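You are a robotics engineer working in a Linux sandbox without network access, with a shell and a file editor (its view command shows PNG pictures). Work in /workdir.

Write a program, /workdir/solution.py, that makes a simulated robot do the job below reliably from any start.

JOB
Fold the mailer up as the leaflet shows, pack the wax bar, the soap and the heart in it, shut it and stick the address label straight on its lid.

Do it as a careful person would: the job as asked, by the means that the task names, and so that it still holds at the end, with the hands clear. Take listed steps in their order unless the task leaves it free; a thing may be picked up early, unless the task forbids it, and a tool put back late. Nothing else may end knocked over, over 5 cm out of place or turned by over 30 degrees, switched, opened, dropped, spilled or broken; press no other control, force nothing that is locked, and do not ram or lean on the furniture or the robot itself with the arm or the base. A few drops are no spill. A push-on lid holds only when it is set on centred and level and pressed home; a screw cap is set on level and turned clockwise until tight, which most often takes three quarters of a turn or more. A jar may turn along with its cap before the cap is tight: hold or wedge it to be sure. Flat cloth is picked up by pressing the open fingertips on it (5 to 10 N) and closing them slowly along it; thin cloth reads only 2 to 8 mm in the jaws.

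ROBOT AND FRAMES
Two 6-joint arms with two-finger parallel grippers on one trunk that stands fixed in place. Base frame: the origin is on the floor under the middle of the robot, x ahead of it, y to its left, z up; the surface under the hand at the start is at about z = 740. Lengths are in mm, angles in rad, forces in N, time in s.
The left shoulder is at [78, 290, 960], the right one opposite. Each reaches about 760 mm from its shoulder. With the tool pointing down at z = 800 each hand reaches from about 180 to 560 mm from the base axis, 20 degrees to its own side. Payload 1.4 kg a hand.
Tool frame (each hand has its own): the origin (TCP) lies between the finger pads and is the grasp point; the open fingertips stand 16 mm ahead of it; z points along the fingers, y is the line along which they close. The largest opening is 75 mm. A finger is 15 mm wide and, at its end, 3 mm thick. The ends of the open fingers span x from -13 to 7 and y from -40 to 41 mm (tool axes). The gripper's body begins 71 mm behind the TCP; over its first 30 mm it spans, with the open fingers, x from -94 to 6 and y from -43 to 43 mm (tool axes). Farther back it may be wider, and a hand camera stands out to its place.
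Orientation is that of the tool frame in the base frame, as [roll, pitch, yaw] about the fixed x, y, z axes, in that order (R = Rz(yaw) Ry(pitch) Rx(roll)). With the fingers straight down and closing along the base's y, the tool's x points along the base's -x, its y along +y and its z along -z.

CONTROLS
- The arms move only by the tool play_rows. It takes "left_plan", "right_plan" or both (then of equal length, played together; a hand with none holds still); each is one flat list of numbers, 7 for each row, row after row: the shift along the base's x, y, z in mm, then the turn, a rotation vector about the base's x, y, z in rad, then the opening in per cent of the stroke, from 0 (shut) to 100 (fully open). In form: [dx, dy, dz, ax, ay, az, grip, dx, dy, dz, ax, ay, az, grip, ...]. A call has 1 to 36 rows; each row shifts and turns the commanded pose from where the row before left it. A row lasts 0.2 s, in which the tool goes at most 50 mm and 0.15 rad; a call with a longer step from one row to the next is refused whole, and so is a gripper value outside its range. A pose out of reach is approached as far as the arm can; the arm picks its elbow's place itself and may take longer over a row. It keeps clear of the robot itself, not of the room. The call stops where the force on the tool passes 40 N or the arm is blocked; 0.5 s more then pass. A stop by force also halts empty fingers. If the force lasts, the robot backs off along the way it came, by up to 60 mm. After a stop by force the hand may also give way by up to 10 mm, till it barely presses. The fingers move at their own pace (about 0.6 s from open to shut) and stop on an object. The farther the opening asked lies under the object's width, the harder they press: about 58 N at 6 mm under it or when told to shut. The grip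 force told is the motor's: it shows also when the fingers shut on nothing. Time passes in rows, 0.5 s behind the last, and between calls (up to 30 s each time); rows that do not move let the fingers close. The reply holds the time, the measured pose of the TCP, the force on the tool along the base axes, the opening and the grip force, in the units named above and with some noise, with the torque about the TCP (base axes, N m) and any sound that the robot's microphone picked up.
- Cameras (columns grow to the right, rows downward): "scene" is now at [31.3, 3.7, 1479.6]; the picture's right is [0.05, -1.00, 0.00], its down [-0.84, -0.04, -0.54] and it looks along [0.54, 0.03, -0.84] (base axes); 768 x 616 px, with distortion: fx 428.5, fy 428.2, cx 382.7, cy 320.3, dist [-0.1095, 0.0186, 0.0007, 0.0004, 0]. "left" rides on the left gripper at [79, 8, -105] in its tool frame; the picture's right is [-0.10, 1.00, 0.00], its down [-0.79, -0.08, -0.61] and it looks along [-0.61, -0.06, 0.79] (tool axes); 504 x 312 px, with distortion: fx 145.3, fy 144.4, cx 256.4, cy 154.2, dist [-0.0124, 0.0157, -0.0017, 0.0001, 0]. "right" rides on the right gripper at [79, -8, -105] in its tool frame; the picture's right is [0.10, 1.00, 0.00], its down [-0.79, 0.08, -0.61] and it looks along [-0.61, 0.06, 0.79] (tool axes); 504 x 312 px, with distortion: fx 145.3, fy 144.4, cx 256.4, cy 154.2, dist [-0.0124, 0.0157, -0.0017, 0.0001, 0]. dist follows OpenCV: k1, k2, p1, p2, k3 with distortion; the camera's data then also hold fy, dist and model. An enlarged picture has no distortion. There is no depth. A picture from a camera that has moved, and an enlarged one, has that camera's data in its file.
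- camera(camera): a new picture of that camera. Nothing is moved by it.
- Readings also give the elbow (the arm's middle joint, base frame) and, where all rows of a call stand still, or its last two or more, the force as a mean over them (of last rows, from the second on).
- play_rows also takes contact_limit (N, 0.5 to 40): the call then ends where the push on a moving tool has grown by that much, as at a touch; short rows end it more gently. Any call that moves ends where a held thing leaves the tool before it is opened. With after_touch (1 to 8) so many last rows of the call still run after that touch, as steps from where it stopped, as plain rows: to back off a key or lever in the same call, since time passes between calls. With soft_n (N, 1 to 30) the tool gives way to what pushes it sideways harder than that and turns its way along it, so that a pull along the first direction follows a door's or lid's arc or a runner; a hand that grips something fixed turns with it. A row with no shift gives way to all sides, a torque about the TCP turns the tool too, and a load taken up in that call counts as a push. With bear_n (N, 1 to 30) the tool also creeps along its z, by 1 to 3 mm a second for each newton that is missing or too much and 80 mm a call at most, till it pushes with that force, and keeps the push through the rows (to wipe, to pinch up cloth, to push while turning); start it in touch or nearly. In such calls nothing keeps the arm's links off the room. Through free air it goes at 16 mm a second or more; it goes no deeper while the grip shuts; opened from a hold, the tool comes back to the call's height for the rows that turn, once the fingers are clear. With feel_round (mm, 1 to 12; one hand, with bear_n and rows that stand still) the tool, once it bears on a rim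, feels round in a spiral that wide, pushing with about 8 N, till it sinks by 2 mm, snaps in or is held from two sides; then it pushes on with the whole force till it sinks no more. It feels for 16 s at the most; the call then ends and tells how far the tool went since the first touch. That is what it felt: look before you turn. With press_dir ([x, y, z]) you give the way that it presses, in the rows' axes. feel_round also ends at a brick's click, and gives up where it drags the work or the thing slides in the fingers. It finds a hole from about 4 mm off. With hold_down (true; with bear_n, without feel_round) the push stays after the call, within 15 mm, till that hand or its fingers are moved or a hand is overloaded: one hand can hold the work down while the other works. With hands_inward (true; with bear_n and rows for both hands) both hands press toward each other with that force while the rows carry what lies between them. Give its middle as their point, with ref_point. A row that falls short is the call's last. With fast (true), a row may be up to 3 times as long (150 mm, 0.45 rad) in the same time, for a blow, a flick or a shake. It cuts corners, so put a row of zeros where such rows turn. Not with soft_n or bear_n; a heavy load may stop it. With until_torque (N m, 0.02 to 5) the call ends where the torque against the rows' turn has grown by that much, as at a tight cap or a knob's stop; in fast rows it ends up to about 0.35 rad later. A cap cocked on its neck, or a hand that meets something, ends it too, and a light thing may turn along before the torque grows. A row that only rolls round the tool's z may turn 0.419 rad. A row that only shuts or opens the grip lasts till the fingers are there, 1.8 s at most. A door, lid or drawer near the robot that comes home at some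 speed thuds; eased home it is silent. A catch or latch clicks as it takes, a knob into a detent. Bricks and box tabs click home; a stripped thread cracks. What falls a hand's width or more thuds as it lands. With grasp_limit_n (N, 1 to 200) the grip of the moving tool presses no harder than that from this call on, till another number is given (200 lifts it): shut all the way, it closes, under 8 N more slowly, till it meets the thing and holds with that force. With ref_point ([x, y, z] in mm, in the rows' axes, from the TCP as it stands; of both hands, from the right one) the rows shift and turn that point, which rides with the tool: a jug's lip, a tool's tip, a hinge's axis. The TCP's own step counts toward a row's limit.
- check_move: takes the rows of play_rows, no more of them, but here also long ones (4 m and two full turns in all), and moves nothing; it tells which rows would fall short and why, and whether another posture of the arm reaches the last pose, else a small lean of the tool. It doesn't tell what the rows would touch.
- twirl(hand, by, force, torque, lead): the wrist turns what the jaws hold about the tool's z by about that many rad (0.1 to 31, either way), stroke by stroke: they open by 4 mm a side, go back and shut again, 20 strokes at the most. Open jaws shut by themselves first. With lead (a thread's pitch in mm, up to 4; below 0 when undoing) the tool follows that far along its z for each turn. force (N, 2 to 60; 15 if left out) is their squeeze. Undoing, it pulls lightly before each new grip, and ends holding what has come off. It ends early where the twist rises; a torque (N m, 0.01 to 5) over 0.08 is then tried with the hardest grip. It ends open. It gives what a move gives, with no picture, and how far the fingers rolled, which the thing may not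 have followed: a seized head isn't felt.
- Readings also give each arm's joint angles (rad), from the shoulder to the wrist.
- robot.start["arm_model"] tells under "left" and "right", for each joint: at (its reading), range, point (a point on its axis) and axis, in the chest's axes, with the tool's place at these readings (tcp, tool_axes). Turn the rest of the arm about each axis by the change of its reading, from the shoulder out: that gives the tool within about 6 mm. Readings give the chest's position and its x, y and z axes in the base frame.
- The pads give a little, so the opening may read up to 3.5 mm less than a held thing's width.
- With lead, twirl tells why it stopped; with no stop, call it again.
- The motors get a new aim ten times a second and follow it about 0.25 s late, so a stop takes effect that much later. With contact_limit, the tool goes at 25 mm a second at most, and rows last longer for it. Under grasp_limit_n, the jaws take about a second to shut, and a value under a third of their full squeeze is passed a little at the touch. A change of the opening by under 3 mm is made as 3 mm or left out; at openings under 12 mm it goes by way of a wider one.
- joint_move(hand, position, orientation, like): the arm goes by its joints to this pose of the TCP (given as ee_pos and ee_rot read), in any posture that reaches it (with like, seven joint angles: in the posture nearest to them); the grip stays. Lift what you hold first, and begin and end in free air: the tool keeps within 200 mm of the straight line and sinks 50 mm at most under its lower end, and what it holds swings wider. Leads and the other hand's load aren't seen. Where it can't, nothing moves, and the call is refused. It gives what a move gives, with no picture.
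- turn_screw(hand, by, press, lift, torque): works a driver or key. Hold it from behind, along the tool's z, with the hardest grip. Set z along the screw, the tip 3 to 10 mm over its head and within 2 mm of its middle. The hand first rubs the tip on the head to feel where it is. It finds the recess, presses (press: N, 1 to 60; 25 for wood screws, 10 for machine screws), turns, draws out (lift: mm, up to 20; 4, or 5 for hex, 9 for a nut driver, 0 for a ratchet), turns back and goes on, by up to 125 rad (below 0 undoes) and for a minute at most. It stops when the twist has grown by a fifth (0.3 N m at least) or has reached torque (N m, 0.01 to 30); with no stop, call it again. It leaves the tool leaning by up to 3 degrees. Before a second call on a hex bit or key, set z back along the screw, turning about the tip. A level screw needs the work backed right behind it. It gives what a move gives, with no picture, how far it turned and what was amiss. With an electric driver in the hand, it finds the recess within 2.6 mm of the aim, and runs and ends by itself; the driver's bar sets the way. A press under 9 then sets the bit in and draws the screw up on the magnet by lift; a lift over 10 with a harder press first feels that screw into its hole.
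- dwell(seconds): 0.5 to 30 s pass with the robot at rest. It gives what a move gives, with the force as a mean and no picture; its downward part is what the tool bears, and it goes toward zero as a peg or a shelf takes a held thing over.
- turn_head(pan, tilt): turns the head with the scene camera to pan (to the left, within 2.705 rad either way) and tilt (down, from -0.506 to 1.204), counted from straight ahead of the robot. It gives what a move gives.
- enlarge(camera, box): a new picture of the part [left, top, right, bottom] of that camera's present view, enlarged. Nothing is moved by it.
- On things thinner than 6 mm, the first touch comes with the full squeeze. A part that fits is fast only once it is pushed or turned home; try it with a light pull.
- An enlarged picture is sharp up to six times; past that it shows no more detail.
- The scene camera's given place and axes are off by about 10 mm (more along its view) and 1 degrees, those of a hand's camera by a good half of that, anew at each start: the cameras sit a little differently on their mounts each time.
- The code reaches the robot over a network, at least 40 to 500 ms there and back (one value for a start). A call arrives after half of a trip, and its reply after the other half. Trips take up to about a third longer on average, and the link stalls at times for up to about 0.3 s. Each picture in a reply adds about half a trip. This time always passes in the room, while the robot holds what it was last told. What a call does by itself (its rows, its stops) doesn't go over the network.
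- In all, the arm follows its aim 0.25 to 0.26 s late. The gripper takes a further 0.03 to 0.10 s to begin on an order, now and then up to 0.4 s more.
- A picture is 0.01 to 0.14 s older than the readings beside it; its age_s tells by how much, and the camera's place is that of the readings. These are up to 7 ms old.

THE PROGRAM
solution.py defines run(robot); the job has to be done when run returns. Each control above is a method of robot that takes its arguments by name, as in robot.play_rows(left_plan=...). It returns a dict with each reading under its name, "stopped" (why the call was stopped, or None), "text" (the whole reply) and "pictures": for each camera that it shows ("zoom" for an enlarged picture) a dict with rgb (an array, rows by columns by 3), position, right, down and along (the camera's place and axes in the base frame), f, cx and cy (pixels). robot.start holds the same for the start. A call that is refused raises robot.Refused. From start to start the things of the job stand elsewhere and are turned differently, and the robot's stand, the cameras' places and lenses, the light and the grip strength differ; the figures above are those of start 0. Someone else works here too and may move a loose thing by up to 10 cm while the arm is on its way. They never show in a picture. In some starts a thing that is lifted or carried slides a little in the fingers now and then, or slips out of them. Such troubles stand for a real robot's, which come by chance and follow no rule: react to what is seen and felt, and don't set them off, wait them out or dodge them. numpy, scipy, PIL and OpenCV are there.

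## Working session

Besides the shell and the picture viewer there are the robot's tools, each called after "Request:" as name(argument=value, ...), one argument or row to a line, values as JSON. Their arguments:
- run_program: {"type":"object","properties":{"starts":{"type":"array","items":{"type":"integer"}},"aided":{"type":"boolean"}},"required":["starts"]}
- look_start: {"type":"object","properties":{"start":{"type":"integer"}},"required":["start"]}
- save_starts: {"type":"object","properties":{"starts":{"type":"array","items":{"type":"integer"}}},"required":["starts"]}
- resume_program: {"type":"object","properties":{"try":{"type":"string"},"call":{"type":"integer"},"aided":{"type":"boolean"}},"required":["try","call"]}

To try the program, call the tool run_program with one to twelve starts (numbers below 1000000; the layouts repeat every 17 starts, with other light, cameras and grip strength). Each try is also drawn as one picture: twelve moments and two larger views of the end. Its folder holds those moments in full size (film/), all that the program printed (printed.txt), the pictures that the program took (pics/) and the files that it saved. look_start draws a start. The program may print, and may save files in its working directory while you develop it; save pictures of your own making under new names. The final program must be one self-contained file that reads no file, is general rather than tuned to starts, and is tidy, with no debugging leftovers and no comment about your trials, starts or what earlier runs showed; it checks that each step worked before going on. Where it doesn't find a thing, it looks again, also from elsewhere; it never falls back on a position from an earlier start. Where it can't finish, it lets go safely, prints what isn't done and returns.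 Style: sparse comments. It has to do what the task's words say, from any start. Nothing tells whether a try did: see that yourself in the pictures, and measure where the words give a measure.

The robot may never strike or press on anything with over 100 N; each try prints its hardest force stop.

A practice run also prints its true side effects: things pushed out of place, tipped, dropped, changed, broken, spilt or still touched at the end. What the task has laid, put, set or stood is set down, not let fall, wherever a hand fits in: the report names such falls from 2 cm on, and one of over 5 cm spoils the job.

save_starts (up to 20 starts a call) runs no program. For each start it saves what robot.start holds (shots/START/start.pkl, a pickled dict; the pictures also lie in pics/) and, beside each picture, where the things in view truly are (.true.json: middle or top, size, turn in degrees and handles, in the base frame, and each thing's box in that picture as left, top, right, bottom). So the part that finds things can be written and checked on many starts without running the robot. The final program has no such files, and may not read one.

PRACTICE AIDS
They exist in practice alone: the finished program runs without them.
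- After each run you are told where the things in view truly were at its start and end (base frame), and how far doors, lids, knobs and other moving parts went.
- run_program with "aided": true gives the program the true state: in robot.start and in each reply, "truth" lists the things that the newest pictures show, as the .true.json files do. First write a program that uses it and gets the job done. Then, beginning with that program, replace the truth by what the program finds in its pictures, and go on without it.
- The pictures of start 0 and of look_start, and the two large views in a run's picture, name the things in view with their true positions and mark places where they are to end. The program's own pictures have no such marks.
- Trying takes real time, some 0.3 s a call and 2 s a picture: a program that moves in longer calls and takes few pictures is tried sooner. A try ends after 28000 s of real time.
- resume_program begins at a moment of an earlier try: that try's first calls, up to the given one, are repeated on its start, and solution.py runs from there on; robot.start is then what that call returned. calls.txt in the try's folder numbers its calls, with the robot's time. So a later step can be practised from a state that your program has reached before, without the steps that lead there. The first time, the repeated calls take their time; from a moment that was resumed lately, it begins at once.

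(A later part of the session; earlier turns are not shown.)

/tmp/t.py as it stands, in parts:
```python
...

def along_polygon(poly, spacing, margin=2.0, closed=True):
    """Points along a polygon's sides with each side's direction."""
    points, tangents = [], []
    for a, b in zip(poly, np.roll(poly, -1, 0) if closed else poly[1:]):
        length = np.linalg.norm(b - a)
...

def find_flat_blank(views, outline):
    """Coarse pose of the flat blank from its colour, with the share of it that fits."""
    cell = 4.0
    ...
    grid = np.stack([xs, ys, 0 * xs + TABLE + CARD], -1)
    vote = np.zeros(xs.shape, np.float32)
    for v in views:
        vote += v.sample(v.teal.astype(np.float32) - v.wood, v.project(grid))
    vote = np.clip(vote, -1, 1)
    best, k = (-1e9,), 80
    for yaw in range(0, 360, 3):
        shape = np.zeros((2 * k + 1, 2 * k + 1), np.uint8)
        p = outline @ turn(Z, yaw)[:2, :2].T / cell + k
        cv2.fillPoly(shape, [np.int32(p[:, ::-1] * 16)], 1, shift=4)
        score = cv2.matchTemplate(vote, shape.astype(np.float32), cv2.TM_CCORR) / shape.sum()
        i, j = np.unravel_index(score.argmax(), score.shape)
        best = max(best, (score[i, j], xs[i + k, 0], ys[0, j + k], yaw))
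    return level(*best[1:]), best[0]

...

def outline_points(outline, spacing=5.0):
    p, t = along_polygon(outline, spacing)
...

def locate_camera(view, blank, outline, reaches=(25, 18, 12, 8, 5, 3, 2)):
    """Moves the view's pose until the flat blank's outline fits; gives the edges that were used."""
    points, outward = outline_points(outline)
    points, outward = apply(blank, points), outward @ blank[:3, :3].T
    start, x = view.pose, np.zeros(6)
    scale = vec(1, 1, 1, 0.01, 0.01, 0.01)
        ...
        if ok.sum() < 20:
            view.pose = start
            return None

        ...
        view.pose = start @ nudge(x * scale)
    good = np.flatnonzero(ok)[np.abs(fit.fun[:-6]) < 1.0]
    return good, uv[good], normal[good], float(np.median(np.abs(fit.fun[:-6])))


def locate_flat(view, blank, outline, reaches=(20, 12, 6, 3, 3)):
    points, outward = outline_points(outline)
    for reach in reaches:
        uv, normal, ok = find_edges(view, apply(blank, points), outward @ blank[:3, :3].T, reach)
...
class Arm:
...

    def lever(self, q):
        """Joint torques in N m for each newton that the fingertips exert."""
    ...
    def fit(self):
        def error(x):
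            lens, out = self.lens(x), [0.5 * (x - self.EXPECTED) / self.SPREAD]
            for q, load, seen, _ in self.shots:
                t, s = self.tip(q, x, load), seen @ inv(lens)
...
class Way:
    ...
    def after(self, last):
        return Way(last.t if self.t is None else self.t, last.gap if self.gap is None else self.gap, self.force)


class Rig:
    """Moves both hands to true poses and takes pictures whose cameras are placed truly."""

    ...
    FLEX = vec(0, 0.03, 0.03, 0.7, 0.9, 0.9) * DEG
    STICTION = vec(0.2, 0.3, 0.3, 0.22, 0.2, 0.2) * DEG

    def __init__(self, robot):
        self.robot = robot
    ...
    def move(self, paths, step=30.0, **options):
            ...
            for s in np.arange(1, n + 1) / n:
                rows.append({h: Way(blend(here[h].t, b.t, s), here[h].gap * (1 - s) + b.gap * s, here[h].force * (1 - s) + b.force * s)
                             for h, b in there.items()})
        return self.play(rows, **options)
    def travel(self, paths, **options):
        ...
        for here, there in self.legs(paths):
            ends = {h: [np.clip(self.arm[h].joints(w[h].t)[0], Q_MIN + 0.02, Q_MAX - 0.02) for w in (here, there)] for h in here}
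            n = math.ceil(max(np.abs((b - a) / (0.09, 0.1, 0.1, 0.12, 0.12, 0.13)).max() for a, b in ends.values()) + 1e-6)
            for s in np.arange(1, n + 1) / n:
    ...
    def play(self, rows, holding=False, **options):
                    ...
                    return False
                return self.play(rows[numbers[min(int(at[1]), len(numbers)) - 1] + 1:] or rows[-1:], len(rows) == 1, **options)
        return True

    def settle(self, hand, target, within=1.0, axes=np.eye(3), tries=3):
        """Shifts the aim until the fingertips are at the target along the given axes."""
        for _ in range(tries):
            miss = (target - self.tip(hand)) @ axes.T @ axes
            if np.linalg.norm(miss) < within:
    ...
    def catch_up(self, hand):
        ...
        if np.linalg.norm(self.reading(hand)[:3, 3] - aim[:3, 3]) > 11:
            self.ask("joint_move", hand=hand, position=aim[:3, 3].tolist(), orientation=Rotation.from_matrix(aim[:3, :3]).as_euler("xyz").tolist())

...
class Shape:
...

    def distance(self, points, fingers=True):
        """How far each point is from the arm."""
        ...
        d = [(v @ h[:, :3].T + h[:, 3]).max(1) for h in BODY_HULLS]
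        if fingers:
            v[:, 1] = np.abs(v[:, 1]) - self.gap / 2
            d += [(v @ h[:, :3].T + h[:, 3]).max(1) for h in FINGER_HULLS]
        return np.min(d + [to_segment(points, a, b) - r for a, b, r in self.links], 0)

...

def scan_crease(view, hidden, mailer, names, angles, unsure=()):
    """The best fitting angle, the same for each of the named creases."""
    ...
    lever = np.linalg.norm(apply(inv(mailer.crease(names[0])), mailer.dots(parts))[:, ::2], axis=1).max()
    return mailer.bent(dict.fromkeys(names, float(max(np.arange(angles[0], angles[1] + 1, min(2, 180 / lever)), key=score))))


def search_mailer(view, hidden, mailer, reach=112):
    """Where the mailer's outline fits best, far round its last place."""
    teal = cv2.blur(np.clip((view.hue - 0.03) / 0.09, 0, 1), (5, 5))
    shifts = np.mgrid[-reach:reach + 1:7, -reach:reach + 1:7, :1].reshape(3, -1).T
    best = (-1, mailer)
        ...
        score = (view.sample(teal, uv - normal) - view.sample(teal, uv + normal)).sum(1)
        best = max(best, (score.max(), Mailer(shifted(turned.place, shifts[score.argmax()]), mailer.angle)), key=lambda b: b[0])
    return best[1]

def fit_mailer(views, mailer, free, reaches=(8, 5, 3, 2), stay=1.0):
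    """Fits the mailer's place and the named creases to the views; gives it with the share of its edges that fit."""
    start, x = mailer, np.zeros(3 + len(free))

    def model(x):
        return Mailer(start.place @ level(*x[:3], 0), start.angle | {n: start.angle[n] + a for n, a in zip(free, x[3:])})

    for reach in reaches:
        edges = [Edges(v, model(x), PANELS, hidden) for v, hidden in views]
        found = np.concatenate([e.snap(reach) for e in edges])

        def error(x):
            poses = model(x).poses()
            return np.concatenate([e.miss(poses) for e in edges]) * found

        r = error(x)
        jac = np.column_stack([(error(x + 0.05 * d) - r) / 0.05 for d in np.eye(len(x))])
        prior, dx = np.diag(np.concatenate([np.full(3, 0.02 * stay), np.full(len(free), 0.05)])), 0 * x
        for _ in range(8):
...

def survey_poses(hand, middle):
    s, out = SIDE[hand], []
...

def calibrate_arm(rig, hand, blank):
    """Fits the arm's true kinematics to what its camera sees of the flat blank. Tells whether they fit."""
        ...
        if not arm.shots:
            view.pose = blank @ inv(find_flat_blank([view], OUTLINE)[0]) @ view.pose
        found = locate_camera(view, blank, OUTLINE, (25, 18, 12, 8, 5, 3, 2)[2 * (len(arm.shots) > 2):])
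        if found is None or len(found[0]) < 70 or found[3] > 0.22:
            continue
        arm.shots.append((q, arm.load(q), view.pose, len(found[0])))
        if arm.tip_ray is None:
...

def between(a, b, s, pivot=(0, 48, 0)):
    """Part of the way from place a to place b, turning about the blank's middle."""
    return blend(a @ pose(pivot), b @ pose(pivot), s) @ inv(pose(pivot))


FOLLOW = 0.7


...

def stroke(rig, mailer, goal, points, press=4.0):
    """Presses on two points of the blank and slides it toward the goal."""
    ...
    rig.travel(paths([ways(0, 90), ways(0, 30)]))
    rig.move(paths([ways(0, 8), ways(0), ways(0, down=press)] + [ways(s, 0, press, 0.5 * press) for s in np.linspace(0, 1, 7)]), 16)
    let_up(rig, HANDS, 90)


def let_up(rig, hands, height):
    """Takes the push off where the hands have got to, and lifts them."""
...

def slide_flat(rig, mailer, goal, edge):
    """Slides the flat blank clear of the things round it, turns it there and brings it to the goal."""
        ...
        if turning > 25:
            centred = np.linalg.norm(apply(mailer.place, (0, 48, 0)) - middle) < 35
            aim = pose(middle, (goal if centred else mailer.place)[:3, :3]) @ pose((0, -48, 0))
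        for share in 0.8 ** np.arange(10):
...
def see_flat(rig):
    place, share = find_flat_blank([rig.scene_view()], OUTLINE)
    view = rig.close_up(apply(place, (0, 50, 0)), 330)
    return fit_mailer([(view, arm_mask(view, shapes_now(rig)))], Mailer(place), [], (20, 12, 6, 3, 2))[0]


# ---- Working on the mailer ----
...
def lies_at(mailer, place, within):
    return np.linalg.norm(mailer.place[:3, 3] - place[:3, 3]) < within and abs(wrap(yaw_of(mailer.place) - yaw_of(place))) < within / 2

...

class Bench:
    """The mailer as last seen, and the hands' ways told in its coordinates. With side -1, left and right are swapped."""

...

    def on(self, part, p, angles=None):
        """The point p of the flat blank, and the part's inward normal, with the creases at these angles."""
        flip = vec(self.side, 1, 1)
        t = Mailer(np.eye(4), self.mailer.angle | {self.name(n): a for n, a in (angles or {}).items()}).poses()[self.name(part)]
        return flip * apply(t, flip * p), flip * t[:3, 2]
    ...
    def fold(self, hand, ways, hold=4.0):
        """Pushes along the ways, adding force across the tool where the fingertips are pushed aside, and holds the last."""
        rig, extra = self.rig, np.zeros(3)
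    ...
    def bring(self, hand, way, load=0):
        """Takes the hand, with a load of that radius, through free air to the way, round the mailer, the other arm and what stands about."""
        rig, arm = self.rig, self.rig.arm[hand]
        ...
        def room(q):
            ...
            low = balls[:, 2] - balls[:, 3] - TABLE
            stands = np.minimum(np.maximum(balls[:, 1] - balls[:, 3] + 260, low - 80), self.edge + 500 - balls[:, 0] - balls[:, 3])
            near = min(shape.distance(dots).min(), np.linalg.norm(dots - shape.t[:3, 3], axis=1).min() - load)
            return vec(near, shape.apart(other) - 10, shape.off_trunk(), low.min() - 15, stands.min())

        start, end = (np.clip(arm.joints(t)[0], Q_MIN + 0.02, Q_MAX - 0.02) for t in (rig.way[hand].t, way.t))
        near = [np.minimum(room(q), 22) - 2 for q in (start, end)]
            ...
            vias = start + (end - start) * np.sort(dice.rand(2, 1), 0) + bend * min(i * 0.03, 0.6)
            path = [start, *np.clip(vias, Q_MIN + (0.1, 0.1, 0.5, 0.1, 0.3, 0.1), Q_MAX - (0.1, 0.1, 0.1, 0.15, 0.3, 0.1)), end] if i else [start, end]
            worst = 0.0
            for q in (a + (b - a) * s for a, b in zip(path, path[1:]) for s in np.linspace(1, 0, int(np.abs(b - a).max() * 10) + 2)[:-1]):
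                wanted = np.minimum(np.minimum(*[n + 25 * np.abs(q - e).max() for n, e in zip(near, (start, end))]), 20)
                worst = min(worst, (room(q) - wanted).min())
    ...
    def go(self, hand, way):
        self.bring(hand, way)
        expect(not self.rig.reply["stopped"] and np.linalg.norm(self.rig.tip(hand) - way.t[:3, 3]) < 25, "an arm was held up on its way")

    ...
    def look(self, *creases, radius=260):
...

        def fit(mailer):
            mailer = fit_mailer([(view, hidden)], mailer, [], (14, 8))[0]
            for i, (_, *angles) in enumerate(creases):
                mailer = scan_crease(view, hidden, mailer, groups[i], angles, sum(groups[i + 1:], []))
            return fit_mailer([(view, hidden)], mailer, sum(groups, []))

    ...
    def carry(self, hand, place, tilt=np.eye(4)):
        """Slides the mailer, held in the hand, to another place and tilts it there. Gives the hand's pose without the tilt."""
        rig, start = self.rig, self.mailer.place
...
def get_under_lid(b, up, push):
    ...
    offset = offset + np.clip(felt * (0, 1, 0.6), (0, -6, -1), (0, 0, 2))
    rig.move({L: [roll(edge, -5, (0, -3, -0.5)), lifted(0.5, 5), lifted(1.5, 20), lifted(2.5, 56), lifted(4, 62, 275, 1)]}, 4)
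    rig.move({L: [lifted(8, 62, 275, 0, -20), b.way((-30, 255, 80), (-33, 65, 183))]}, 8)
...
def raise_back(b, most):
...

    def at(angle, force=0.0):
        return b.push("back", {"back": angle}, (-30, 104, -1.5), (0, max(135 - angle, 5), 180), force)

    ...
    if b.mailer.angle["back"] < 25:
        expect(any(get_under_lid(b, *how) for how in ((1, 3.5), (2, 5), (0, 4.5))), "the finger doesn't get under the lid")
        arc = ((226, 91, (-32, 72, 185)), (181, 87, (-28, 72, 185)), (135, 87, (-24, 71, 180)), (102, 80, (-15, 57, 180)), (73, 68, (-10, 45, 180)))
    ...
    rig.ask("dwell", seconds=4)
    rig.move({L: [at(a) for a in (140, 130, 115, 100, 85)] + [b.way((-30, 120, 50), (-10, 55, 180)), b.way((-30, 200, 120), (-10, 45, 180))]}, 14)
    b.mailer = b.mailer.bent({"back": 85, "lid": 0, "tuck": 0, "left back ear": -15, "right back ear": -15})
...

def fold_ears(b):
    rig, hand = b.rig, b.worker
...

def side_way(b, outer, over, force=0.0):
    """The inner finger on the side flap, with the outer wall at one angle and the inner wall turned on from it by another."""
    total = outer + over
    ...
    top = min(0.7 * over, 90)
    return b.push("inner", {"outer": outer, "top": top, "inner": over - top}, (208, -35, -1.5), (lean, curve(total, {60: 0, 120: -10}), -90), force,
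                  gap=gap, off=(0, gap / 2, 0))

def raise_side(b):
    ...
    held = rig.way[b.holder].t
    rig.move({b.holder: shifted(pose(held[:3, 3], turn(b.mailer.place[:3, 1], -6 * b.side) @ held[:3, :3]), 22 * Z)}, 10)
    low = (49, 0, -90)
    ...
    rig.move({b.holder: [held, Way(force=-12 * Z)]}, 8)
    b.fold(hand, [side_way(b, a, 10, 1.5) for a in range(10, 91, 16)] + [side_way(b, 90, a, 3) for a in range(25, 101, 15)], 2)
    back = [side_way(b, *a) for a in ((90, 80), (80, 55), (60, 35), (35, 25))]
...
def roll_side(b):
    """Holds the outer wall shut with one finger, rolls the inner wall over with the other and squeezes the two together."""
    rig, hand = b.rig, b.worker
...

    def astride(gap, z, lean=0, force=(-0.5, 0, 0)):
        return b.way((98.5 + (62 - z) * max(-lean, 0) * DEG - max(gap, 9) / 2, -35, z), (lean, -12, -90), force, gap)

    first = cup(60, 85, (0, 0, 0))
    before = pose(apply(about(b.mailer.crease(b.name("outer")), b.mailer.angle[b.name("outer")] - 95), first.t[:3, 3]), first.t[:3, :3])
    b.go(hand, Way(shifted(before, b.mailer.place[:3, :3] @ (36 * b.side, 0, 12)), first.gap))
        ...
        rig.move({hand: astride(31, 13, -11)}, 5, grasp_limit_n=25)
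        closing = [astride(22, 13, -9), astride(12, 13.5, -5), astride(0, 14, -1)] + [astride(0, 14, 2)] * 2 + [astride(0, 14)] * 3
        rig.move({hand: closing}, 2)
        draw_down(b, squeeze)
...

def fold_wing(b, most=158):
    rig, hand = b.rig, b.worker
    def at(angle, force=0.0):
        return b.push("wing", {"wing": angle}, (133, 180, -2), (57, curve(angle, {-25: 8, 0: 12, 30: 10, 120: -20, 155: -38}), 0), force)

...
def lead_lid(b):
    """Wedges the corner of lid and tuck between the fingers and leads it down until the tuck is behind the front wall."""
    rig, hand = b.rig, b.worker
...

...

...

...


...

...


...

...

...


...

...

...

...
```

```bash
cd /workdir && cp -r src dev/src_087 && cat > /tmp/e.py <<'EOF'
exec(open('dev/ed.py').read())
v,r,m,t,c,s,b,f,h,g,l,M=['src/'+n+'.py' for n in 'vis0 rig model track calib slide bench fold shut goods label main'.split()]
between(v,'\n\ndef locate_flat',None,'')
sub(v,'margin=2.0, closed=True):','margin=2.0):'); sub(v,'np.roll(poly, -1, 0) if closed else poly[1:])','np.roll(poly, -1, 0))')
between(v,'def outline_points','def locate_camera','')
sub(v,'''def locate_camera(view, blank, outline, reaches=(25, 18, 12, 8, 5, 3, 2)):
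    """Moves the view's pose until the flat blank's outline fits; gives the edges that were used."""
    points, outward = outline_points(outline)
    points, outward = apply(blank, points), outward @ blank[:3, :3].T
''','''def locate_camera(view, blank, reaches):
    """Moves the view's pose until the flat blank's outline fits. Gives how many edges fit and their usual miss."""
    rim, along = (np.pad(p, ((0, 0), (0, 1))) for p in along_polygon(OUTLINE, 5.0))
    points, outward = apply(blank, rim + CARD * Z), np.cross(along, Z) @ blank[:3, :3].T
''')
sub(v,'''            view.pose = start
            return None''','''            view.pose = start
            return 0, math.inf''')
sub(v,'''    good = np.flatnonzero(ok)[np.abs(fit.fun[:-6]) < 1.0]
    return good, uv[good], normal[good], float(np.median(np.abs(fit.fun[:-6])))''','''    misses = np.abs(fit.fun[:-6])
    return (misses < 1).sum(), np.median(misses)''')
sub(v,'''def find_flat_blank(views, outline):
    """Coarse pose of the flat blank from its colour, with the share of it that fits."""''','''def find_flat_blank(view):
    """Coarse pose of the flat blank from its colour."""''')
sub(v,'''    vote = np.zeros(xs.shape, np.float32)
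    for v in views:
        vote += v.sample(v.teal.astype(np.float32) - v.wood, v.project(grid))
    vote = np.clip(vote, -1, 1)
''','''    vote = view.sample(view.teal.astype(np.float32) - view.wood, view.project(grid))
''')
sub(v,'p = outline @ turn','p = OUTLINE @ turn'); sub(v,'return level(*best[1:]), best[0]','return level(*best[1:])')
sub(c,'find_flat_blank([view], OUTLINE)[0]','find_flat_blank(view)')
sub(c,'''        found = locate_camera(view, blank, OUTLINE, (25, 18, 12, 8, 5, 3, 2)[2 * (len(arm.shots) > 2):])
        if found is None or len(found[0]) < 70 or found[3] > 0.22:''','''        fitting, miss = locate_camera(view, blank, (25, 18, 12, 8, 5, 3, 2)[2 * (len(arm.shots) > 2):])
        if fitting < 70 or miss > 0.22:''')
sub(c,'view.pose, len(found[0])))','view.pose))'); sub(r,'for q, load, seen, _ in self.shots','for q, load, seen in self.shots')
between(c,'def survey_poses','def calibrate_arm','''SURVEY = ((-20, 40, 190, 0, 25, 0), (-90, 110, 130, 40, 0, 30), (-110, 40, 120, 10, 10, -70),
          (40, 110, 120, 30, 15, -110), (90, 0, 120, -20, 35, -40), (-20, -90, 120, 15, 20, 10),
          (-100, -30, 110, 0, 0, 50), (0, 90, 110, 25, 30, 60), (10, 20, 100, 0, 25, -10))


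def survey_poses(hand, middle):
    s = SIDE[hand]
    for dx, dy, z, lean_x, lean_y, spin in SURVEY:
        yield pose(middle + vec(dx, dy * s, z), turn(X, -lean_x * s) @ turn(Y, -lean_y) @ turn(Z, spin * s) @ DOWN)


''')
sub(M,'find_flat_blank([rig.scene_view()], OUTLINE)[0]','find_flat_blank(rig.scene_view())')
sub(M,'if locate_camera(view, blank, OUTLINE, (30, 20, 12, 8, 5, 3, 3)) is None:','if not locate_camera(view, blank, (30, 20, 12, 8, 5, 3, 3))[0]:')
sub(s,'place, share = find_flat_blank([rig.scene_view()], OUTLINE)','place = find_flat_blank(rig.scene_view())')
sub(s,'fit_mailer([(view, arm_mask(view, shapes_now(rig)))], Mailer','fit_mailer(view, arm_mask(view, shapes_now(rig)), Mailer')
sub(s,'def between(a, b, s, pivot=(0, 48, 0)):','MIDDLE = pose((0, 48, 0))\nFOLLOW = 0.7\n\n\ndef between(a, b, s):')
sub(s,'''blend(a @ pose(pivot), b @ pose(pivot), s) @ inv(pose(pivot))


FOLLOW = 0.7
''','''blend(a @ MIDDLE, b @ MIDDLE, s) @ inv(MIDDLE)
''')
sub(s,'np.linalg.norm(apply(mailer.place, (0, 48, 0)) - middle)','np.linalg.norm((mailer.place @ MIDDLE)[:3, 3] - middle)')
sub(s,'@ pose((0, -48, 0))','@ inv(MIDDLE)')
sub(s,'def stroke(rig, mailer, goal, points, press=4.0):','def stroke(rig, mailer, goal, points):')
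sub(s,'''    rig.move(paths([ways(0, 8), ways(0), ways(0, down=press)] + [ways(s, 0, press, 0.5 * press) for s in np.linspace(0, 1, 7)]), 16)
    show(rig,'stroke')
    let_up(rig, HANDS, 90)
''','''    rig.move(paths([ways(0, 8), ways(0), ways(0, down=4)] + [ways(s, 0, 4, 2) for s in np.linspace(0, 1, 7)]), 16)
    show(rig,'stroke')
    for h in HANDS:
        rig.way[h] = Way(rig.at(h), rig.way[h].gap, rig.force(h))
    rig.move({h: [shifted(rig.at(h), up * Z) for up in (0, 10, 90)] for h in HANDS})
''')
between(s,'def let_up(','def slide_flat','')
sub(t,'def scan_crease(view, hidden, mailer, names, angles, unsure=()):','def scan_crease(view, hidden, mailer, names, angles, unsure):')
sub(t,'''    return mailer.bent(dict.fromkeys(names, float(max(np.arange(angles[0], angles[1] + 1, min(2, 180 / lever)), key=score))))''','''    best = max(np.arange(angles[0], angles[1] + 1, min(2, 180 / lever)), key=score)
    return mailer.bent(dict.fromkeys(names, float(best)))''')
sub(t,'mailer, reach=112):','mailer):'); sub(t,'np.mgrid[-reach:reach + 1:7, -reach:reach + 1:7, :1]','np.mgrid[-112:113:7, -112:113:7, :1]')
sub(t,'''        best = max(best, (score.max(), Mailer(shifted(turned.place, shifts[score.argmax()]), mailer.angle)), key=lambda b: b[0])''','''        if score.max() > best[0]:
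            best = score.max(), Mailer(shifted(turned.place, shifts[score.argmax()]), mailer.angle)''')
sub(t,'''def fit_mailer(views, mailer, free, reaches=(8, 5, 3, 2), stay=1.0):
    """Fits the mailer's place and the named creases to the views; gives it with the share of its edges that fit."""
    start, x = mailer, np.zeros(3 + len(free))

    def model(x):
        return Mailer(start.place @ level(*x[:3], 0), start.angle | {n: start.angle[n] + a for n, a in zip(free, x[3:])})

    for reach in reaches:
        edges = [Edges(v, model(x), PANELS, hidden) for v, hidden in views]
        found = np.concatenate([e.snap(reach) for e in edges])

        def error(x):
            poses = model(x).poses()
            return np.concatenate([e.miss(poses) for e in edges]) * found
''','''def fit_mailer(view, hidden, mailer, free, reaches=(8, 5, 3, 2)):
    """Fits the mailer's place and the named creases to the view; gives it with the share of its edges that fit."""
    x = np.zeros(3 + len(free))

    def model(x):
        angles = {n: mailer.angle[n] + a for n, a in zip(free, x[3:])}
        return Mailer(mailer.place @ level(*x[:3], 0), mailer.angle | angles)

    for reach in reaches:
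        edges = Edges(view, model(x), PANELS, hidden)
        found = edges.snap(reach)

        def error(x):
            return edges.miss(model(x).poses()) * found
''')
sub(t,'np.diag(np.concatenate([np.full(3, 0.02 * stay), np.full(len(free), 0.05)]))','np.diag([0.02] * 3 + [0.05] * len(free))')
sub(b,'fit_mailer([(view, hidden)], mailer, [], (14, 8))','fit_mailer(view, hidden, mailer, [], (14, 8))'); sub(b,'fit_mailer([(view, hidden)], mailer, sum','fit_mailer(view, hidden, mailer, sum')
sub(r,'''    def settle(self, hand, target, within=1.0, axes=np.eye(3), tries=3):
        """Shifts the aim until the fingertips are at the target along the given axes."""''','''    def settle(self, hand, target, within=1.0, tries=3):
        """Shifts the aim until the fingertips are at the target."""''')
sub(r,'miss = (target - self.tip(hand)) @ axes.T @ axes','miss = target - self.tip(hand)')
sub(r,'''                rows.append({h: Way(blend(here[h].t, b.t, s), here[h].gap * (1 - s) + b.gap * s, here[h].force * (1 - s) + b.force * s)
                             for h, b in there.items()})''','''                rows.append({h: here[h].toward(b, s) for h, b in there.items()})''')
sub(r,'''last.gap if self.gap is None else self.gap, self.force)
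''','''last.gap if self.gap is None else self.gap, self.force)

    def toward(self, other, s):
        return Way(blend(self.t, other.t, s), self.gap * (1 - s) + other.gap * s, self.force * (1 - s) + other.force * s)
''')
sub(r,'''            ends = {h: [np.clip(self.arm[h].joints(w[h].t)[0], Q_MIN + 0.02, Q_MAX - 0.02) for w in (here, there)] for h in here}
            n = math.ceil(max(np.abs((b - a) / (0.09, 0.1, 0.1, 0.12, 0.12, 0.13)).max() for a, b in ends.values()) + 1e-6)''','''            ends = {h: [self.arm[h].nearest(w[h].t) for w in (here, there)] for h in here}
            n = math.ceil(max(np.abs((b - a) / self.STRIDE).max() for a, b in ends.values()) + 1e-6)''')
sub(r,'''    STICTION = vec(0.2, 0.3, 0.3, 0.22, 0.2, 0.2) * DEG
''','''    STICTION = vec(0.2, 0.3, 0.3, 0.22, 0.2, 0.2) * DEG
    STRIDE = vec(0.09, 0.1, 0.1, 0.12, 0.12, 0.13)
''')
sub(r,'''    def lever(self, q):''','''    def nearest(self, t):
        return np.clip(self.joints(t)[0], Q_MIN + 0.02, Q_MAX - 0.02)

    def lever(self, q):''')
sub(b,'(np.clip(arm.joints(t)[0], Q_MIN + 0.02, Q_MAX - 0.02) for t in (rig.way[hand].t, way.t))','arm.nearest(rig.way[hand].t), arm.nearest(way.t)')
sub(r,'''                return self.play(rows[numbers[min(int(at[1]), len(numbers)) - 1] + 1:] or rows[-1:], len(rows) == 1, **options)''','''                done = numbers[min(int(at[1]), len(numbers)) - 1] + 1
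                return self.play(rows[done:] or rows[-1:], len(rows) == 1, **options)''')
sub(r,'''            self.ask("joint_move", hand=hand, position=aim[:3, 3].tolist(), orientation=Rotation.from_matrix(aim[:3, :3]).as_euler("xyz").tolist())''','''            orientation = Rotation.from_matrix(aim[:3, :3]).as_euler("xyz")
            self.ask("joint_move", hand=hand, position=aim[:3, 3].tolist(), orientation=orientation.tolist())''')
sub(m,'def distance(self, points, fingers=True):','def distance(self, points):')
sub(m,'''        if fingers:
            v[:, 1] = np.abs(v[:, 1]) - self.gap / 2
            d += [(v @ h[:, :3].T + h[:, 3]).max(1) for h in FINGER_HULLS]
''','''        v[:, 1] = np.abs(v[:, 1]) - self.gap / 2
        d += [(v @ h[:, :3].T + h[:, 3]).max(1) for h in FINGER_HULLS]
''')
sub(b,'''    return np.linalg.norm(mailer.place[:3, 3] - place[:3, 3]) < within and abs(wrap(yaw_of(mailer.place) - yaw_of(place))) < within / 2''','''    off, turned = np.linalg.norm(mailer.place[:3, 3] - place[:3, 3]), wrap(yaw_of(mailer.place) - yaw_of(place))
    return off < within and abs(turned) < within / 2''')
sub(b,'''"""The mailer as last seen, and the hands' ways told in its coordinates. With side -1, left and right are swapped."""''','''"""The mailer as last seen, and the hands' ways in its coordinates. With side -1, left and right are swapped."""''')
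sub(b,'def on(self, part, p, angles=None):','def on(self, part, p, angles):')
sub(b,'''        t = Mailer(np.eye(4), self.mailer.angle | {self.name(n): a for n, a in (angles or {}).items()}).poses()[self.name(part)]''','''        bent = self.mailer.angle | {self.name(n): a for n, a in angles.items()}
        t = Mailer(np.eye(4), bent).poses()[self.name(part)]''')
sub(b,'"""Pushes along the ways, adding force across the tool where the fingertips are pushed aside, and holds the last."""','"""Pushes along the ways, harder where the fingertips are pushed aside, and holds the last."""')
sub(b,'"""Takes the hand, with a load of that radius, through free air to the way, round the mailer, the other arm and what stands about."""','"""Takes the hand, with a load of that radius, to the way, round the mailer, the other arm and the props."""')
sub(b,'''            stands = np.minimum(np.maximum(balls[:, 1] - balls[:, 3] + 260, low - 80), self.edge + 500 - balls[:, 0] - balls[:, 3])
''','''            feeder = np.maximum(balls[:, 1] - balls[:, 3] + 260, low - 80)
            leaflet = self.edge + 500 - balls[:, 0] - balls[:, 3]
''')
sub(b,'low.min() - 15, stands.min())','low.min() - 15, min(feeder.min(), leaflet.min()))')
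sub(b,'''            path = [start, *np.clip(vias, Q_MIN + (0.1, 0.1, 0.5, 0.1, 0.3, 0.1), Q_MAX - (0.1, 0.1, 0.1, 0.15, 0.3, 0.1)), end] if i else [start, end]
            worst = 0.0
            for q in (a + (b - a) * s for a, b in zip(path, path[1:]) for s in np.linspace(1, 0, int(np.abs(b - a).max() * 10) + 2)[:-1]):
''','''            vias = np.clip(vias, Q_MIN + (0.1, 0.1, 0.5, 0.1, 0.3, 0.1), Q_MAX - (0.1, 0.1, 0.1, 0.15, 0.3, 0.1))
            path, worst = [start, *vias, end] if i else [start, end], 0.0
            for q in postures(path):
''')
sub(b,'''class Bench:''','''def postures(path):
    for a, b in zip(path, path[1:]):
        yield from (a + (b - a) * s for s in np.linspace(1, 0, int(np.abs(b - a).max() * 10) + 2)[:-1])


class Bench:''')
sub(b,'''        expect(not self.rig.reply["stopped"] and np.linalg.norm(self.rig.tip(hand) - way.t[:3, 3]) < 25, "an arm was held up on its way")''','''        there = np.linalg.norm(self.rig.tip(hand) - way.t[:3, 3]) < 25
        expect(there and not self.rig.reply["stopped"], "an arm was held up on its way")''')
sub(b,'''"""Slides the mailer, held in the hand, to another place and tilts it there. Gives the hand's pose without the tilt."""''','''"""Slides the held mailer to another place and tilts it there. Gives the hand's pose without the tilt."""''')
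sub(b,'''shapes_now(rig))

        groups''','''shapes_now(rig))
        groups''')
sub(f,'def side_way(b, outer, over, force=0.0):\n    """The inner finger on the side flap, with the outer wall at one angle and the inner wall turned on from it by another."""','def side_way(b, outer, over, force=0.0):\n    """The inner finger on the side flap, with the outer wall at an angle and the inner wall turned over from it."""')
sub(f,'''    return b.push("inner", {"outer": outer, "top": top, "inner": over - top}, (208, -35, -1.5), (lean, curve(total, {60: 0, 120: -10}), -90), force,
                  gap=gap, off=(0, gap / 2, 0))''','''    angles, tilt = {"outer": outer, "top": top, "inner": over - top}, curve(total, {60: 0, 120: -10})
    return b.push("inner", angles, (208, -35, -1.5), (lean, tilt, -90), force, gap=gap, off=(0, gap / 2, 0))''')
sub(f,'"""Holds the outer wall shut with one finger, rolls the inner wall over with the other and squeezes the two together."""','"""Holds the outer wall up with one finger, rolls the inner wall over with the other and squeezes the two."""')
sub(f,'''lean=0, force=(-0.5, 0, 0)):''','''lean=0):'''); sub(f,'(lean, -12, -90), force, gap)','(lean, -12, -90), (-0.5, 0, 0), gap)')
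sub(f,'''    before = pose(apply(about(b.mailer.crease(b.name("outer")), b.mailer.angle[b.name("outer")] - 95), first.t[:3, 3]), first.t[:3, :3])''','''    leaning = about(b.mailer.crease(b.name("outer")), b.mailer.angle[b.name("outer")] - 95)
    before = pose(apply(leaning, first.t[:3, 3]), first.t[:3, :3])''')
sub(f,'''        closing = [astride(22, 13, -9), astride(12, 13.5, -5), astride(0, 14, -1)] + [astride(0, 14, 2)] * 2 + [astride(0, 14)] * 3
        rig.move({hand: closing}, 2)''','''        closing = [astride(22, 13, -9), astride(12, 13.5, -5), astride(0, 14, -1)]
        rig.move({hand: closing + [astride(0, 14, 2)] * 2 + [astride(0, 14)] * 3}, 2)''')
sub(f,'''        expect(any(get_under_lid(b, *how) for how in ((1, 3.5), (2, 5), (0, 4.5))), "the finger doesn't get under the lid")''','''        under = any(get_under_lid(b, *how) for how in ((1, 3.5), (2, 5), (0, 4.5)))
        expect(under, "the finger doesn't get under the lid")''')
sub(f,'''    rig.move({L: [at(a) for a in (140, 130, 115, 100, 85)] + [b.way((-30, 120, 50), (-10, 55, 180)), b.way((-30, 200, 120), (-10, 45, 180))]}, 14)''','''    away = [b.way((-30, 120, 50), (-10, 55, 180)), b.way((-30, 200, 120), (-10, 45, 180))]
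    rig.move({L: [at(a) for a in (140, 130, 115, 100, 85)] + away}, 14)''')
sub(f,'''    rig.move({b.holder: shifted(pose(held[:3, 3], turn(b.mailer.place[:3, 1], -6 * b.side) @ held[:3, :3]), 22 * Z)}, 10)''','''    rig.move({b.holder: pose(held[:3, 3] + 22 * Z, turn(b.mailer.place[:3, 1], -6 * b.side) @ held[:3, :3])}, 10)''')
sub(f,'''    b.fold(hand, [side_way(b, a, 10, 1.5) for a in range(10, 91, 16)] + [side_way(b, 90, a, 3) for a in range(25, 101, 15)], 2)''','''    rising = [side_way(b, a, 10, 1.5) for a in range(10, 91, 16)]
    b.fold(hand, rising + [side_way(b, 90, a, 3) for a in range(25, 101, 15)], 2)''')
sub(f,'''    rig.move({L: [roll(edge, -5, (0, -3, -0.5)), lifted(0.5, 5), lifted(1.5, 20), lifted(2.5, 56), lifted(4, 62, 275, 1)]}, 4)''','''    rolling = [roll(edge, -5, (0, -3, -0.5)), lifted(0.5, 5), lifted(1.5, 20), lifted(2.5, 56), lifted(4, 62, 275, 1)]
    rig.move({L: rolling}, 4)''')
between(f,'def fold_ears(b):','        def at(angle, force=0.0):\n            return b.push(ear','''# Where the finger pushes each ear, and how the hand leans as the ear's angle grows.
EARS = {"front ear": ((137, -92, -2), {0: (35, -18, -6), 40: (41, -22, -12), 80: (52, -7, -11), 120: (46, 5, -10),
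                                       160: (36, 10, -10)}),
        "back ear": ((140, 85, -2), {30: (55, 5, -70), 60: (60, -6, -68), 75: (57, -16, -45), 90: (54, -12, -15),
                                     120: (43, -20, -10), 160: (39, -25, -18)})}


def fold_ears(b):
    rig, hand = b.rig, b.worker
    for ear, (p, leans) in EARS.items():
''')
sub(h,'def fold_wing(b, most=158):','def fold_wing(b, most):')
sub(h,'''        return b.push("wing", {"wing": angle}, (133, 180, -2), (57, curve(angle, {-25: 8, 0: 12, 30: 10, 120: -20, 155: -38}), 0), force)''','''        tilt = curve(angle, {-25: 8, 0: 12, 30: 10, 120: -20, 155: -38})
        return b.push("wing", {"wing": angle}, (133, 180, -2), (57, tilt, 0), force)''')
sub(h,'"""Wedges the corner of lid and tuck between the fingers and leads it down until the tuck is behind the front wall."""','"""Wedges the corner of lid and tuck between the fingers and leads it down, the tuck behind the front wall."""')
sub(h,'''            return [b.on(part, (10, 236.9 + d, 0), {"lid": lid, "tuck": angle})[0] for part, d in (("lid", -26), ("tuck", 42))]''','''            angles = {"lid": lid, "tuck": angle}
            return b.on("lid", (10, 210.9, 0), angles)[0], b.on("tuck", (10, 278.9, 0), angles)[0]''')
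sub(h,'''        way = b.way(tips(tuck)[1] + gap / 2 * unit(span), (33, 0, 0), across * normal + along * np.cross(X, normal), gap)
        way.t = pose(way.t[:3, 3], turn(b.mailer.place[:3, 0], math.degrees(math.atan2(span[2], span[1]))) @ way.t[:3, :3])''','''        force, slope = across * normal + along * np.cross(X, normal), math.degrees(math.atan2(span[2], span[1]))
        way = b.way(tips(tuck)[1] + gap / 2 * unit(span), (33, 0, 0), force, gap)
        way.t = pose(way.t[:3, 3], turn(b.mailer.place[:3, 0], slope) @ way.t[:3, :3])''')
sub(h,'"""Presses the lid home with the rear finger while the front one swings over the front wall. Tells whether it went down."""','"""Presses the lid with the rear finger while the front one clears the front wall. Tells whether it went home."""')
sub(h,'''        return b.push("lid", {"lid": lid, "tuck": 100}, (10, 205, 0)''','''        return b.push("lid", {"lid": lid}, (10, 205, 0)''')
between(g,'HEART = ','THICK = ','''HEART = vec(*[(25.5 * math.sin(t) ** 3, 4 + 1.59 * np.dot((13, -5, -2, -1), np.cos(t * np.arange(1, 5))))
              for t in np.linspace(0, 2 * math.pi, 32)])
GOODS = {"wax bar": flat_outline(vec((45, -20.5), (45, 20.5))),
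         "soap": flat_outline(vec((34, -23.5), (34, 23.5))),
         "heart": HEART}
# Where the jaws take each thing: their middle in its frame, the bearing across them, and the width between them.
GRASPS = {"wax bar": [(0, 0, 0, 41)],
          "soap": [(0, 0, 0, 47)],
          "heart": [(0, 9, 90, 51), (-6.5, 3.3, 46, 45), (6.5, 3.3, -46, 45)]}
''')
sub(g,'''"""Masks of each thing's colour, of its paper band and of the bare table, told apart by how they differ from the table."""''','''"""Masks of each thing's colour, of its paper band and of the bare table, all measured against the table."""''')
sub(g,'''    own = {"wax bar": (v > 0.5) & (v + 2 * u > 0.45) & (u < 0.2), "soap": (u < -0.04) & (u > -0.35) & (v < -0.13), "heart": u > 0.4}''','''    own = {"wax bar": (v > 0.5) & (v + 2 * u > 0.45) & (u < 0.2),
           "soap": (u < -0.04) & (u > -0.35) & (v < -0.13),
           "heart": u > 0.4}''')
sub(g,'''"""The ways in which the left hand can take the thing, the best first: its grip in the thing's frame, width, lean and tilt."""''','''"""The ways for the left hand to take the thing, the best first: grip in the thing's frame, width, lean, tilt."""''')
sub(g,'"""Sweeps the flat of the fingers across above the height of a lying thing, which lays it down if it stands on its edge."""','"""Sweeps the flat of the fingers over the height of a lying thing, which lays it down if it stands on edge."""')
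sub(g,'''    spots = [vec(x, min(b.left_edge - 36, 458) - y, TABLE) for x, y in ((560, 0), (565, 92), (470, 0), (370, 0), (270, 0), (635, 48), (232, 92))]
''','''    spots = [vec(x, min(b.left_edge - 36, 458) - y, TABLE) for x, y in SPOTS]
''')
sub(g,'''def park_good(b''','''# Spots by the table's left edge: how far ahead, and how far in from it.
SPOTS = ((560, 0), (565, 92), (470, 0), (370, 0), (270, 0), (635, 48), (232, 92))


def park_good(b''')
sub(g,'''    for way, spot, swing in itertools.product(grasps(b, name, place, others, (-25, -10, 5, 15, 25, 35, 45)), spots, (0, -20, 20, -40, 40, -80, 80)):''','''    ways = grasps(b, name, place, others, (-25, -10, 5, 15, 25, 35, 45))
    for way, spot, swing in itertools.product(ways, spots, (0, -20, 20, -40, 40, -80, 80)):''')
sub(g,'''        there = grasp_pose(goal, *way[2:])
        if not in_the_way(name, shifted(goal @ inv(way[0]), -5 * Y)) and min(leeway(b, there), leeway(b, grasp_pose(goal, PACK_LEAN))) > 4:''','''        there, clear = grasp_pose(goal, *way[2:]), not in_the_way(name, shifted(goal @ inv(way[0]), -5 * Y))
        if clear and min(leeway(b, there), leeway(b, grasp_pose(goal, PACK_LEAN))) > 4:''')
sub(g,'\n\nPACK_LEAN = 36\n',''); sub(g,'THICK = 16.0\n','THICK = 16.0\nPACK_LEAN = 36\n')
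sub(g,'def in_mailer(b, x, up=0.0,','def in_mailer(b, x, up,')
sub(g,'''    rig.move({L: [Way(in_mailer(b, x + (middle - x) * min(2 * s, 1), -1), gap * s) for s in np.linspace(0.1, 1, 10)] + [Way()] * 3})''','''    opening = [Way(in_mailer(b, x + (middle - x) * min(2 * s, 1), -1), gap * s) for s in np.linspace(0.1, 1, 10)]
    rig.move({L: opening + [Way()] * 3})''')
sub(g,'''"""Parts two packed things with the backs of the jaws. The hand errs the way that it did when it set them down."""''','''"""Parts two packed things with the backs of the jaws, aiming off against the way that they landed off."""''')
sub(g,'''        shape = np.zeros((2 * k + 1,) * 2, np.uint8)
        for z in np.linspace(-0.45, 0.45, 4) * THICK:
            outline = GOODS[name] @ turn(Z, yaw)[:2, :2].T + z * ray[:2] / ray[2]
            cv2.fillPoly(shape, [np.int32((outline / cell + k)[:, ::-1] * 16)], 1, shift=4)
        score = cv2.matchTemplate(seen, np.float32(shape), cv2.TM_CCORR)''','''        slices = [stencil(GOODS[name], yaw, cell, k, z * THICK * ray[:2] / ray[2]) for z in np.linspace(-0.45, 0.45, 4)]
        score = cv2.matchTemplate(seen, np.max(slices, 0), cv2.TM_CCORR)''')
sub(v,'''def find_flat_blank(''','''def stencil(outline, yaw, cell, k, shift=0.0):
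    """The turned and shifted outline, filled in on a grid that reaches k cells to each side."""
    corners = (outline @ turn(Z, yaw)[:2, :2].T + shift) / cell + k
    return np.float32(cv2.fillPoly(np.zeros((2 * k + 1,) * 2, np.uint8), [np.int32(corners[:, ::-1] * 16)], 1, shift=4))


def find_flat_blank(''')
sub(v,'''        shape = np.zeros((2 * k + 1, 2 * k + 1), np.uint8)
        p = OUTLINE @ turn(Z, yaw)[:2, :2].T / cell + k
        cv2.fillPoly(shape, [np.int32(p[:, ::-1] * 16)], 1, shift=4)
        score = cv2.matchTemplate(vote, shape.astype(np.float32), cv2.TM_CCORR)''','''        shape = stencil(OUTLINE, yaw, cell, k)
        score = cv2.matchTemplate(vote, shape, cv2.TM_CCORR)''')
sub(l,'''        inner, outer = (cv2.fillPoly(np.zeros((2 * k + 1,) * 2, np.uint8), [np.int32((p @ turn(Z, yaw)[:2, :2].T / cell + k)[:, ::-1] * 16)], 1, shift=4)
                        for p in (LABEL, LABEL + 12 * np.sign(LABEL)))
''','''        inner, outer = stencil(LABEL, yaw, cell, k), stencil(LABEL + 12 * np.sign(LABEL), yaw, cell, k)
''')
sub(l,'cv2.matchTemplate(white.astype(np.float32), np.float32(inner / inner.sum() - outer / outer.sum()), cv2.TM_CCORR)','cv2.matchTemplate(white, inner / inner.sum() - outer / outer.sum(), cv2.TM_CCORR)')
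sub(l,'''"""Fits the label's pose, free to change by about spread (mm and degrees); gives it with the share of its rim that fits."""''','''"""Fits the label's pose, free to change by about spread; gives it with the share of its rim that fits."""''')
sub(l,'''        line = ndimage.gaussian_filter1d(view.sample(white, uv[:, None] + s[None, :, None] * normal[:, None]), 2, axis=1)''','''        line = ndimage.gaussian_filter1d(view.sample(white, uv[:, None] + s[:, None] * normal[:, None]), 2, axis=1)''')
sub(l,'''    rig.move({R: [Way(shifted(low, 12 * s * Z), 34 * (1 - s)) for s in (0.2, 0.4, 0.6, 0.8, 1, 1, 1)]}, grasp_limit_n=GRIP)''','''    closing = [Way(shifted(low, 12 * s * Z), 34 * (1 - s)) for s in (0.2, 0.4, 0.6, 0.8, 1, 1, 1)]
    rig.move({R: closing}, grasp_limit_n=GRIP)''')
sub(l,'def label_pinch(slant, roll, pitch=45, depth=14):','def label_pinch(slant, roll, pitch=45, depth=14):') 
sub(M,'def move_to(b, place, press=8):','def move_to(b, place, press):')
sub(M,'''        except (Failed, b.rig.robot.Refused) as failure:''','''        except Exception as failure:''')
sub(M,'''    except (Failed, robot.Refused) as failure:''','''    except Exception as failure:''')
EOF
python3 /tmp/e.py && python3 - <<'EOF'
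s=open('/workdir/dev/tidy.py').read()
s=s.replace("open(sys.argv[1] if",'''def fold_line(l,stack):
    """stack: columns of the brackets that are open at the line's start"""
    if len(l)<=120: return [l]
    st=list(stack); cands=[]; q=None
    for i,ch in enumerate(l):
        if q: q=None if ch==q else q; continue
        if ch in '"\\'': q=ch
        elif ch in '([{': st.append(i+1)
        elif ch in ')]}': st.pop()
        elif ch==' ' and st and l[:i].strip() and i<=120:
            rank=0 if re.match(r' (for|if) ',l[i:]) else 1 if l[i-1]==',' else 2 if re.match(r' (and|or|[+*&@]) ',l[i:]) else None
            if rank is not None and st[-1]+len(l)-i-1<=120: cands.append((len(st),rank,-i,list(st)))
    if not cands: return [l]
    _,_,i,st=min(cands)
    return [l[:-i]]+fold_line(' '*st[-1]+l[-i+1:],st)
def rewrap(s):
    import tokenize,io
    opens={}; st=[]; row=0
    for t in tokenize.generate_tokens(io.StringIO(s).readline):
        if t.start[0]>row: row=t.start[0]; opens[row]=list(st)
        if t.type==tokenize.OP and t.string in '([{': st.append(t.end[1])
        if t.type==tokenize.OP and t.string in ')]}': st.pop()
    new='\\n'.join(x for i,l in enumerate(s.split('\\n')) for x in fold_line(l,opens.get(i+1,[])))
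    assert ast.dump(ast.parse(new))==ast.dump(ast.parse(s)); return new
out=re.sub(r'\\n{4,}','\\n\\n\\n',rewrap(out))
open(sys.argv[1] if''')
open('/workdir/dev/tidy.py','w').write(s)
EOF
cp /tmp/t.py /tmp/t_old.py; python3 dev/tidy.py /tmp/t.py;  awk 'length>120 {print FNR": "$0}' /tmp/t.py | cut -c1-200; cat dev/dry.py | head -60
```

```text
undefined set()
2194 lines; 0 over 120; 0 over 130; 0 over 140
exec(open('/workdir/dev/lib.py').read())
def log(*a): print(*a)
def show(*a): pass
def checkpoint(*a): pass
def S(b,tag,*a,**k): print('--',tag)
P=Q=S
REST={'front':79,'back':78,'front ear':98,'back ear':98,'wing':90,'tuck':80,'lid':0,'outer':51,'top':26,'inner':29}
class FakeRobot:
    def __getattr__(s,k): return lambda **kw: {'text':'','stopped':None}
class Dry(Rig):
    quiet=True
    def __init__(s):
        s.robot=FakeRobot(); s.arm={h:Arm(h) for h in HANDS}; s.way={h:Way(PARK[h],0) for h in HANDS}; s.ang={}; s.clicked=False; s.rel=None; s.worst={}
    def at(s,h): return s.way[h].t
    def width(s,h): return max(s.way[h].gap,2.5)
    def force(s,h): return s.way[h].force
    def ask(s,*a,**k): pass
    def settle(s,*a,**k): pass
    def check(s,ways,ang,moving):
        m=s.b.mailer.bent(ang); poses=m.poses(); out={}
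        sh={h:Shape(s.arm[h],w.t,w.gap) for h,w in ways.items()}; cmd={}
        for h,w in ways.items():
            q,_=s.arm[h].joints(w.t); cmd[h]=Shape(s.arm[h],s.arm[h].tip(q+s.arm[h].lever(q)@w.force/s.GAIN),w.gap) if w.force.any() else sh[h]
        for h,w in ways.items():
            k=h[0].upper()
            if not s.carrying:
              for n in PANELS:
                d=apply(poses[n],PANELS[n].dots); r=np.min([np.linalg.norm(d-apply(w.t,(0,j*w.gap/2,0)),axis=1) for j in (1,-1)],0); ok=(r>14)&(r<330)
                if ok.any(): out[k+':'+n]=(sh[h].distance(d[ok])-1.35-np.minimum(8,0.1*r[ok]-1)).min()
            if h in moving:
                bl=sh[h].balls()[:-7]
                out[k+' room']=min(sh[h].room,cmd[h].room+.08)*100-12; out[k+' table']=sh[h].off_table()-8; out[k+' trunk']=cmd[h].off_trunk()-12
                out[k+' feeder']=(np.maximum(bl[:,1]+270,bl[:,2]-820)-bl[:,3]).min()-8; out[k+' leaflet']=(680+0.2*(bl[:,2]-740)-bl[:,0]-bl[:,3]).min()-10
        out['apart']=min(sh[L].apart(sh[R]),cmd[L].apart(cmd[R]))-15
        return out
    carrying=False
    def move(s,paths,step=30,joint=False,**kw):
        paths={h:p if isinstance(p,list) else [p] for h,p in paths.items() if p is not None}
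        for i,(here,there) in enumerate(s.legs(paths)):
            a0=s.ang; a1=dict(a0)
            for p in paths.values(): a1|=getattr(p[min(i,len(p)-1)],'angles',{})
            worst={}
            for u in ((.25,.5,.75,1) if joint else (.5,1)):
                ways=dict(s.way)
                for h,w in there.items():
                    t=blend(here[h].t,w.t,u)
                    if joint: qa,qb=(s.arm[h].joints(x.t)[0] for x in (here[h],w)); t=s.arm[h].tip(qa+(qb-qa)*u)
                    ways[h]=Way(t,w.gap,w.force)
                for k,v in s.check(ways,{n:a0.get(n,s.b.mailer.angle[n])*(1-u)+a*u for n,a in a1.items()},there).items(): worst[k]=min(worst.get(k,99),v)
            s.ang=a1; s.way|=there
            bad=sorted((v,k) for k,v in worst.items() if v<0)
            for v,k in bad: s.worst[k]=min(s.worst.get(k,0),v)
            if s.quiet!=2 and (bad or not s.quiet):
                print(' '.join(f"{h[0].upper()}{np.round(apply(inv(s.b.mailer.place),w.t[:3,3])).astype(int)} q{np.round(np.degrees(s.arm[h].joints(w.t)[0])).astype(int)}" for h,w in there.items()),'J' if joint else '',', '.join(f'{k} {v:.0f}' for v,k in bad[:5]))
        return True
    def travel(s,paths,**kw): return s.move(paths,joint=True)
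class DryBench(Bench):
    def push(s,part,angles,*a,**k):
        w=super().push(part,angles,*a,**k); w.angles={s.name(n):v for n,v in angles.items()}; return w
    def fold(s,hand,ways,hold=0): s.rig.move({hand:ways}); return 0
```

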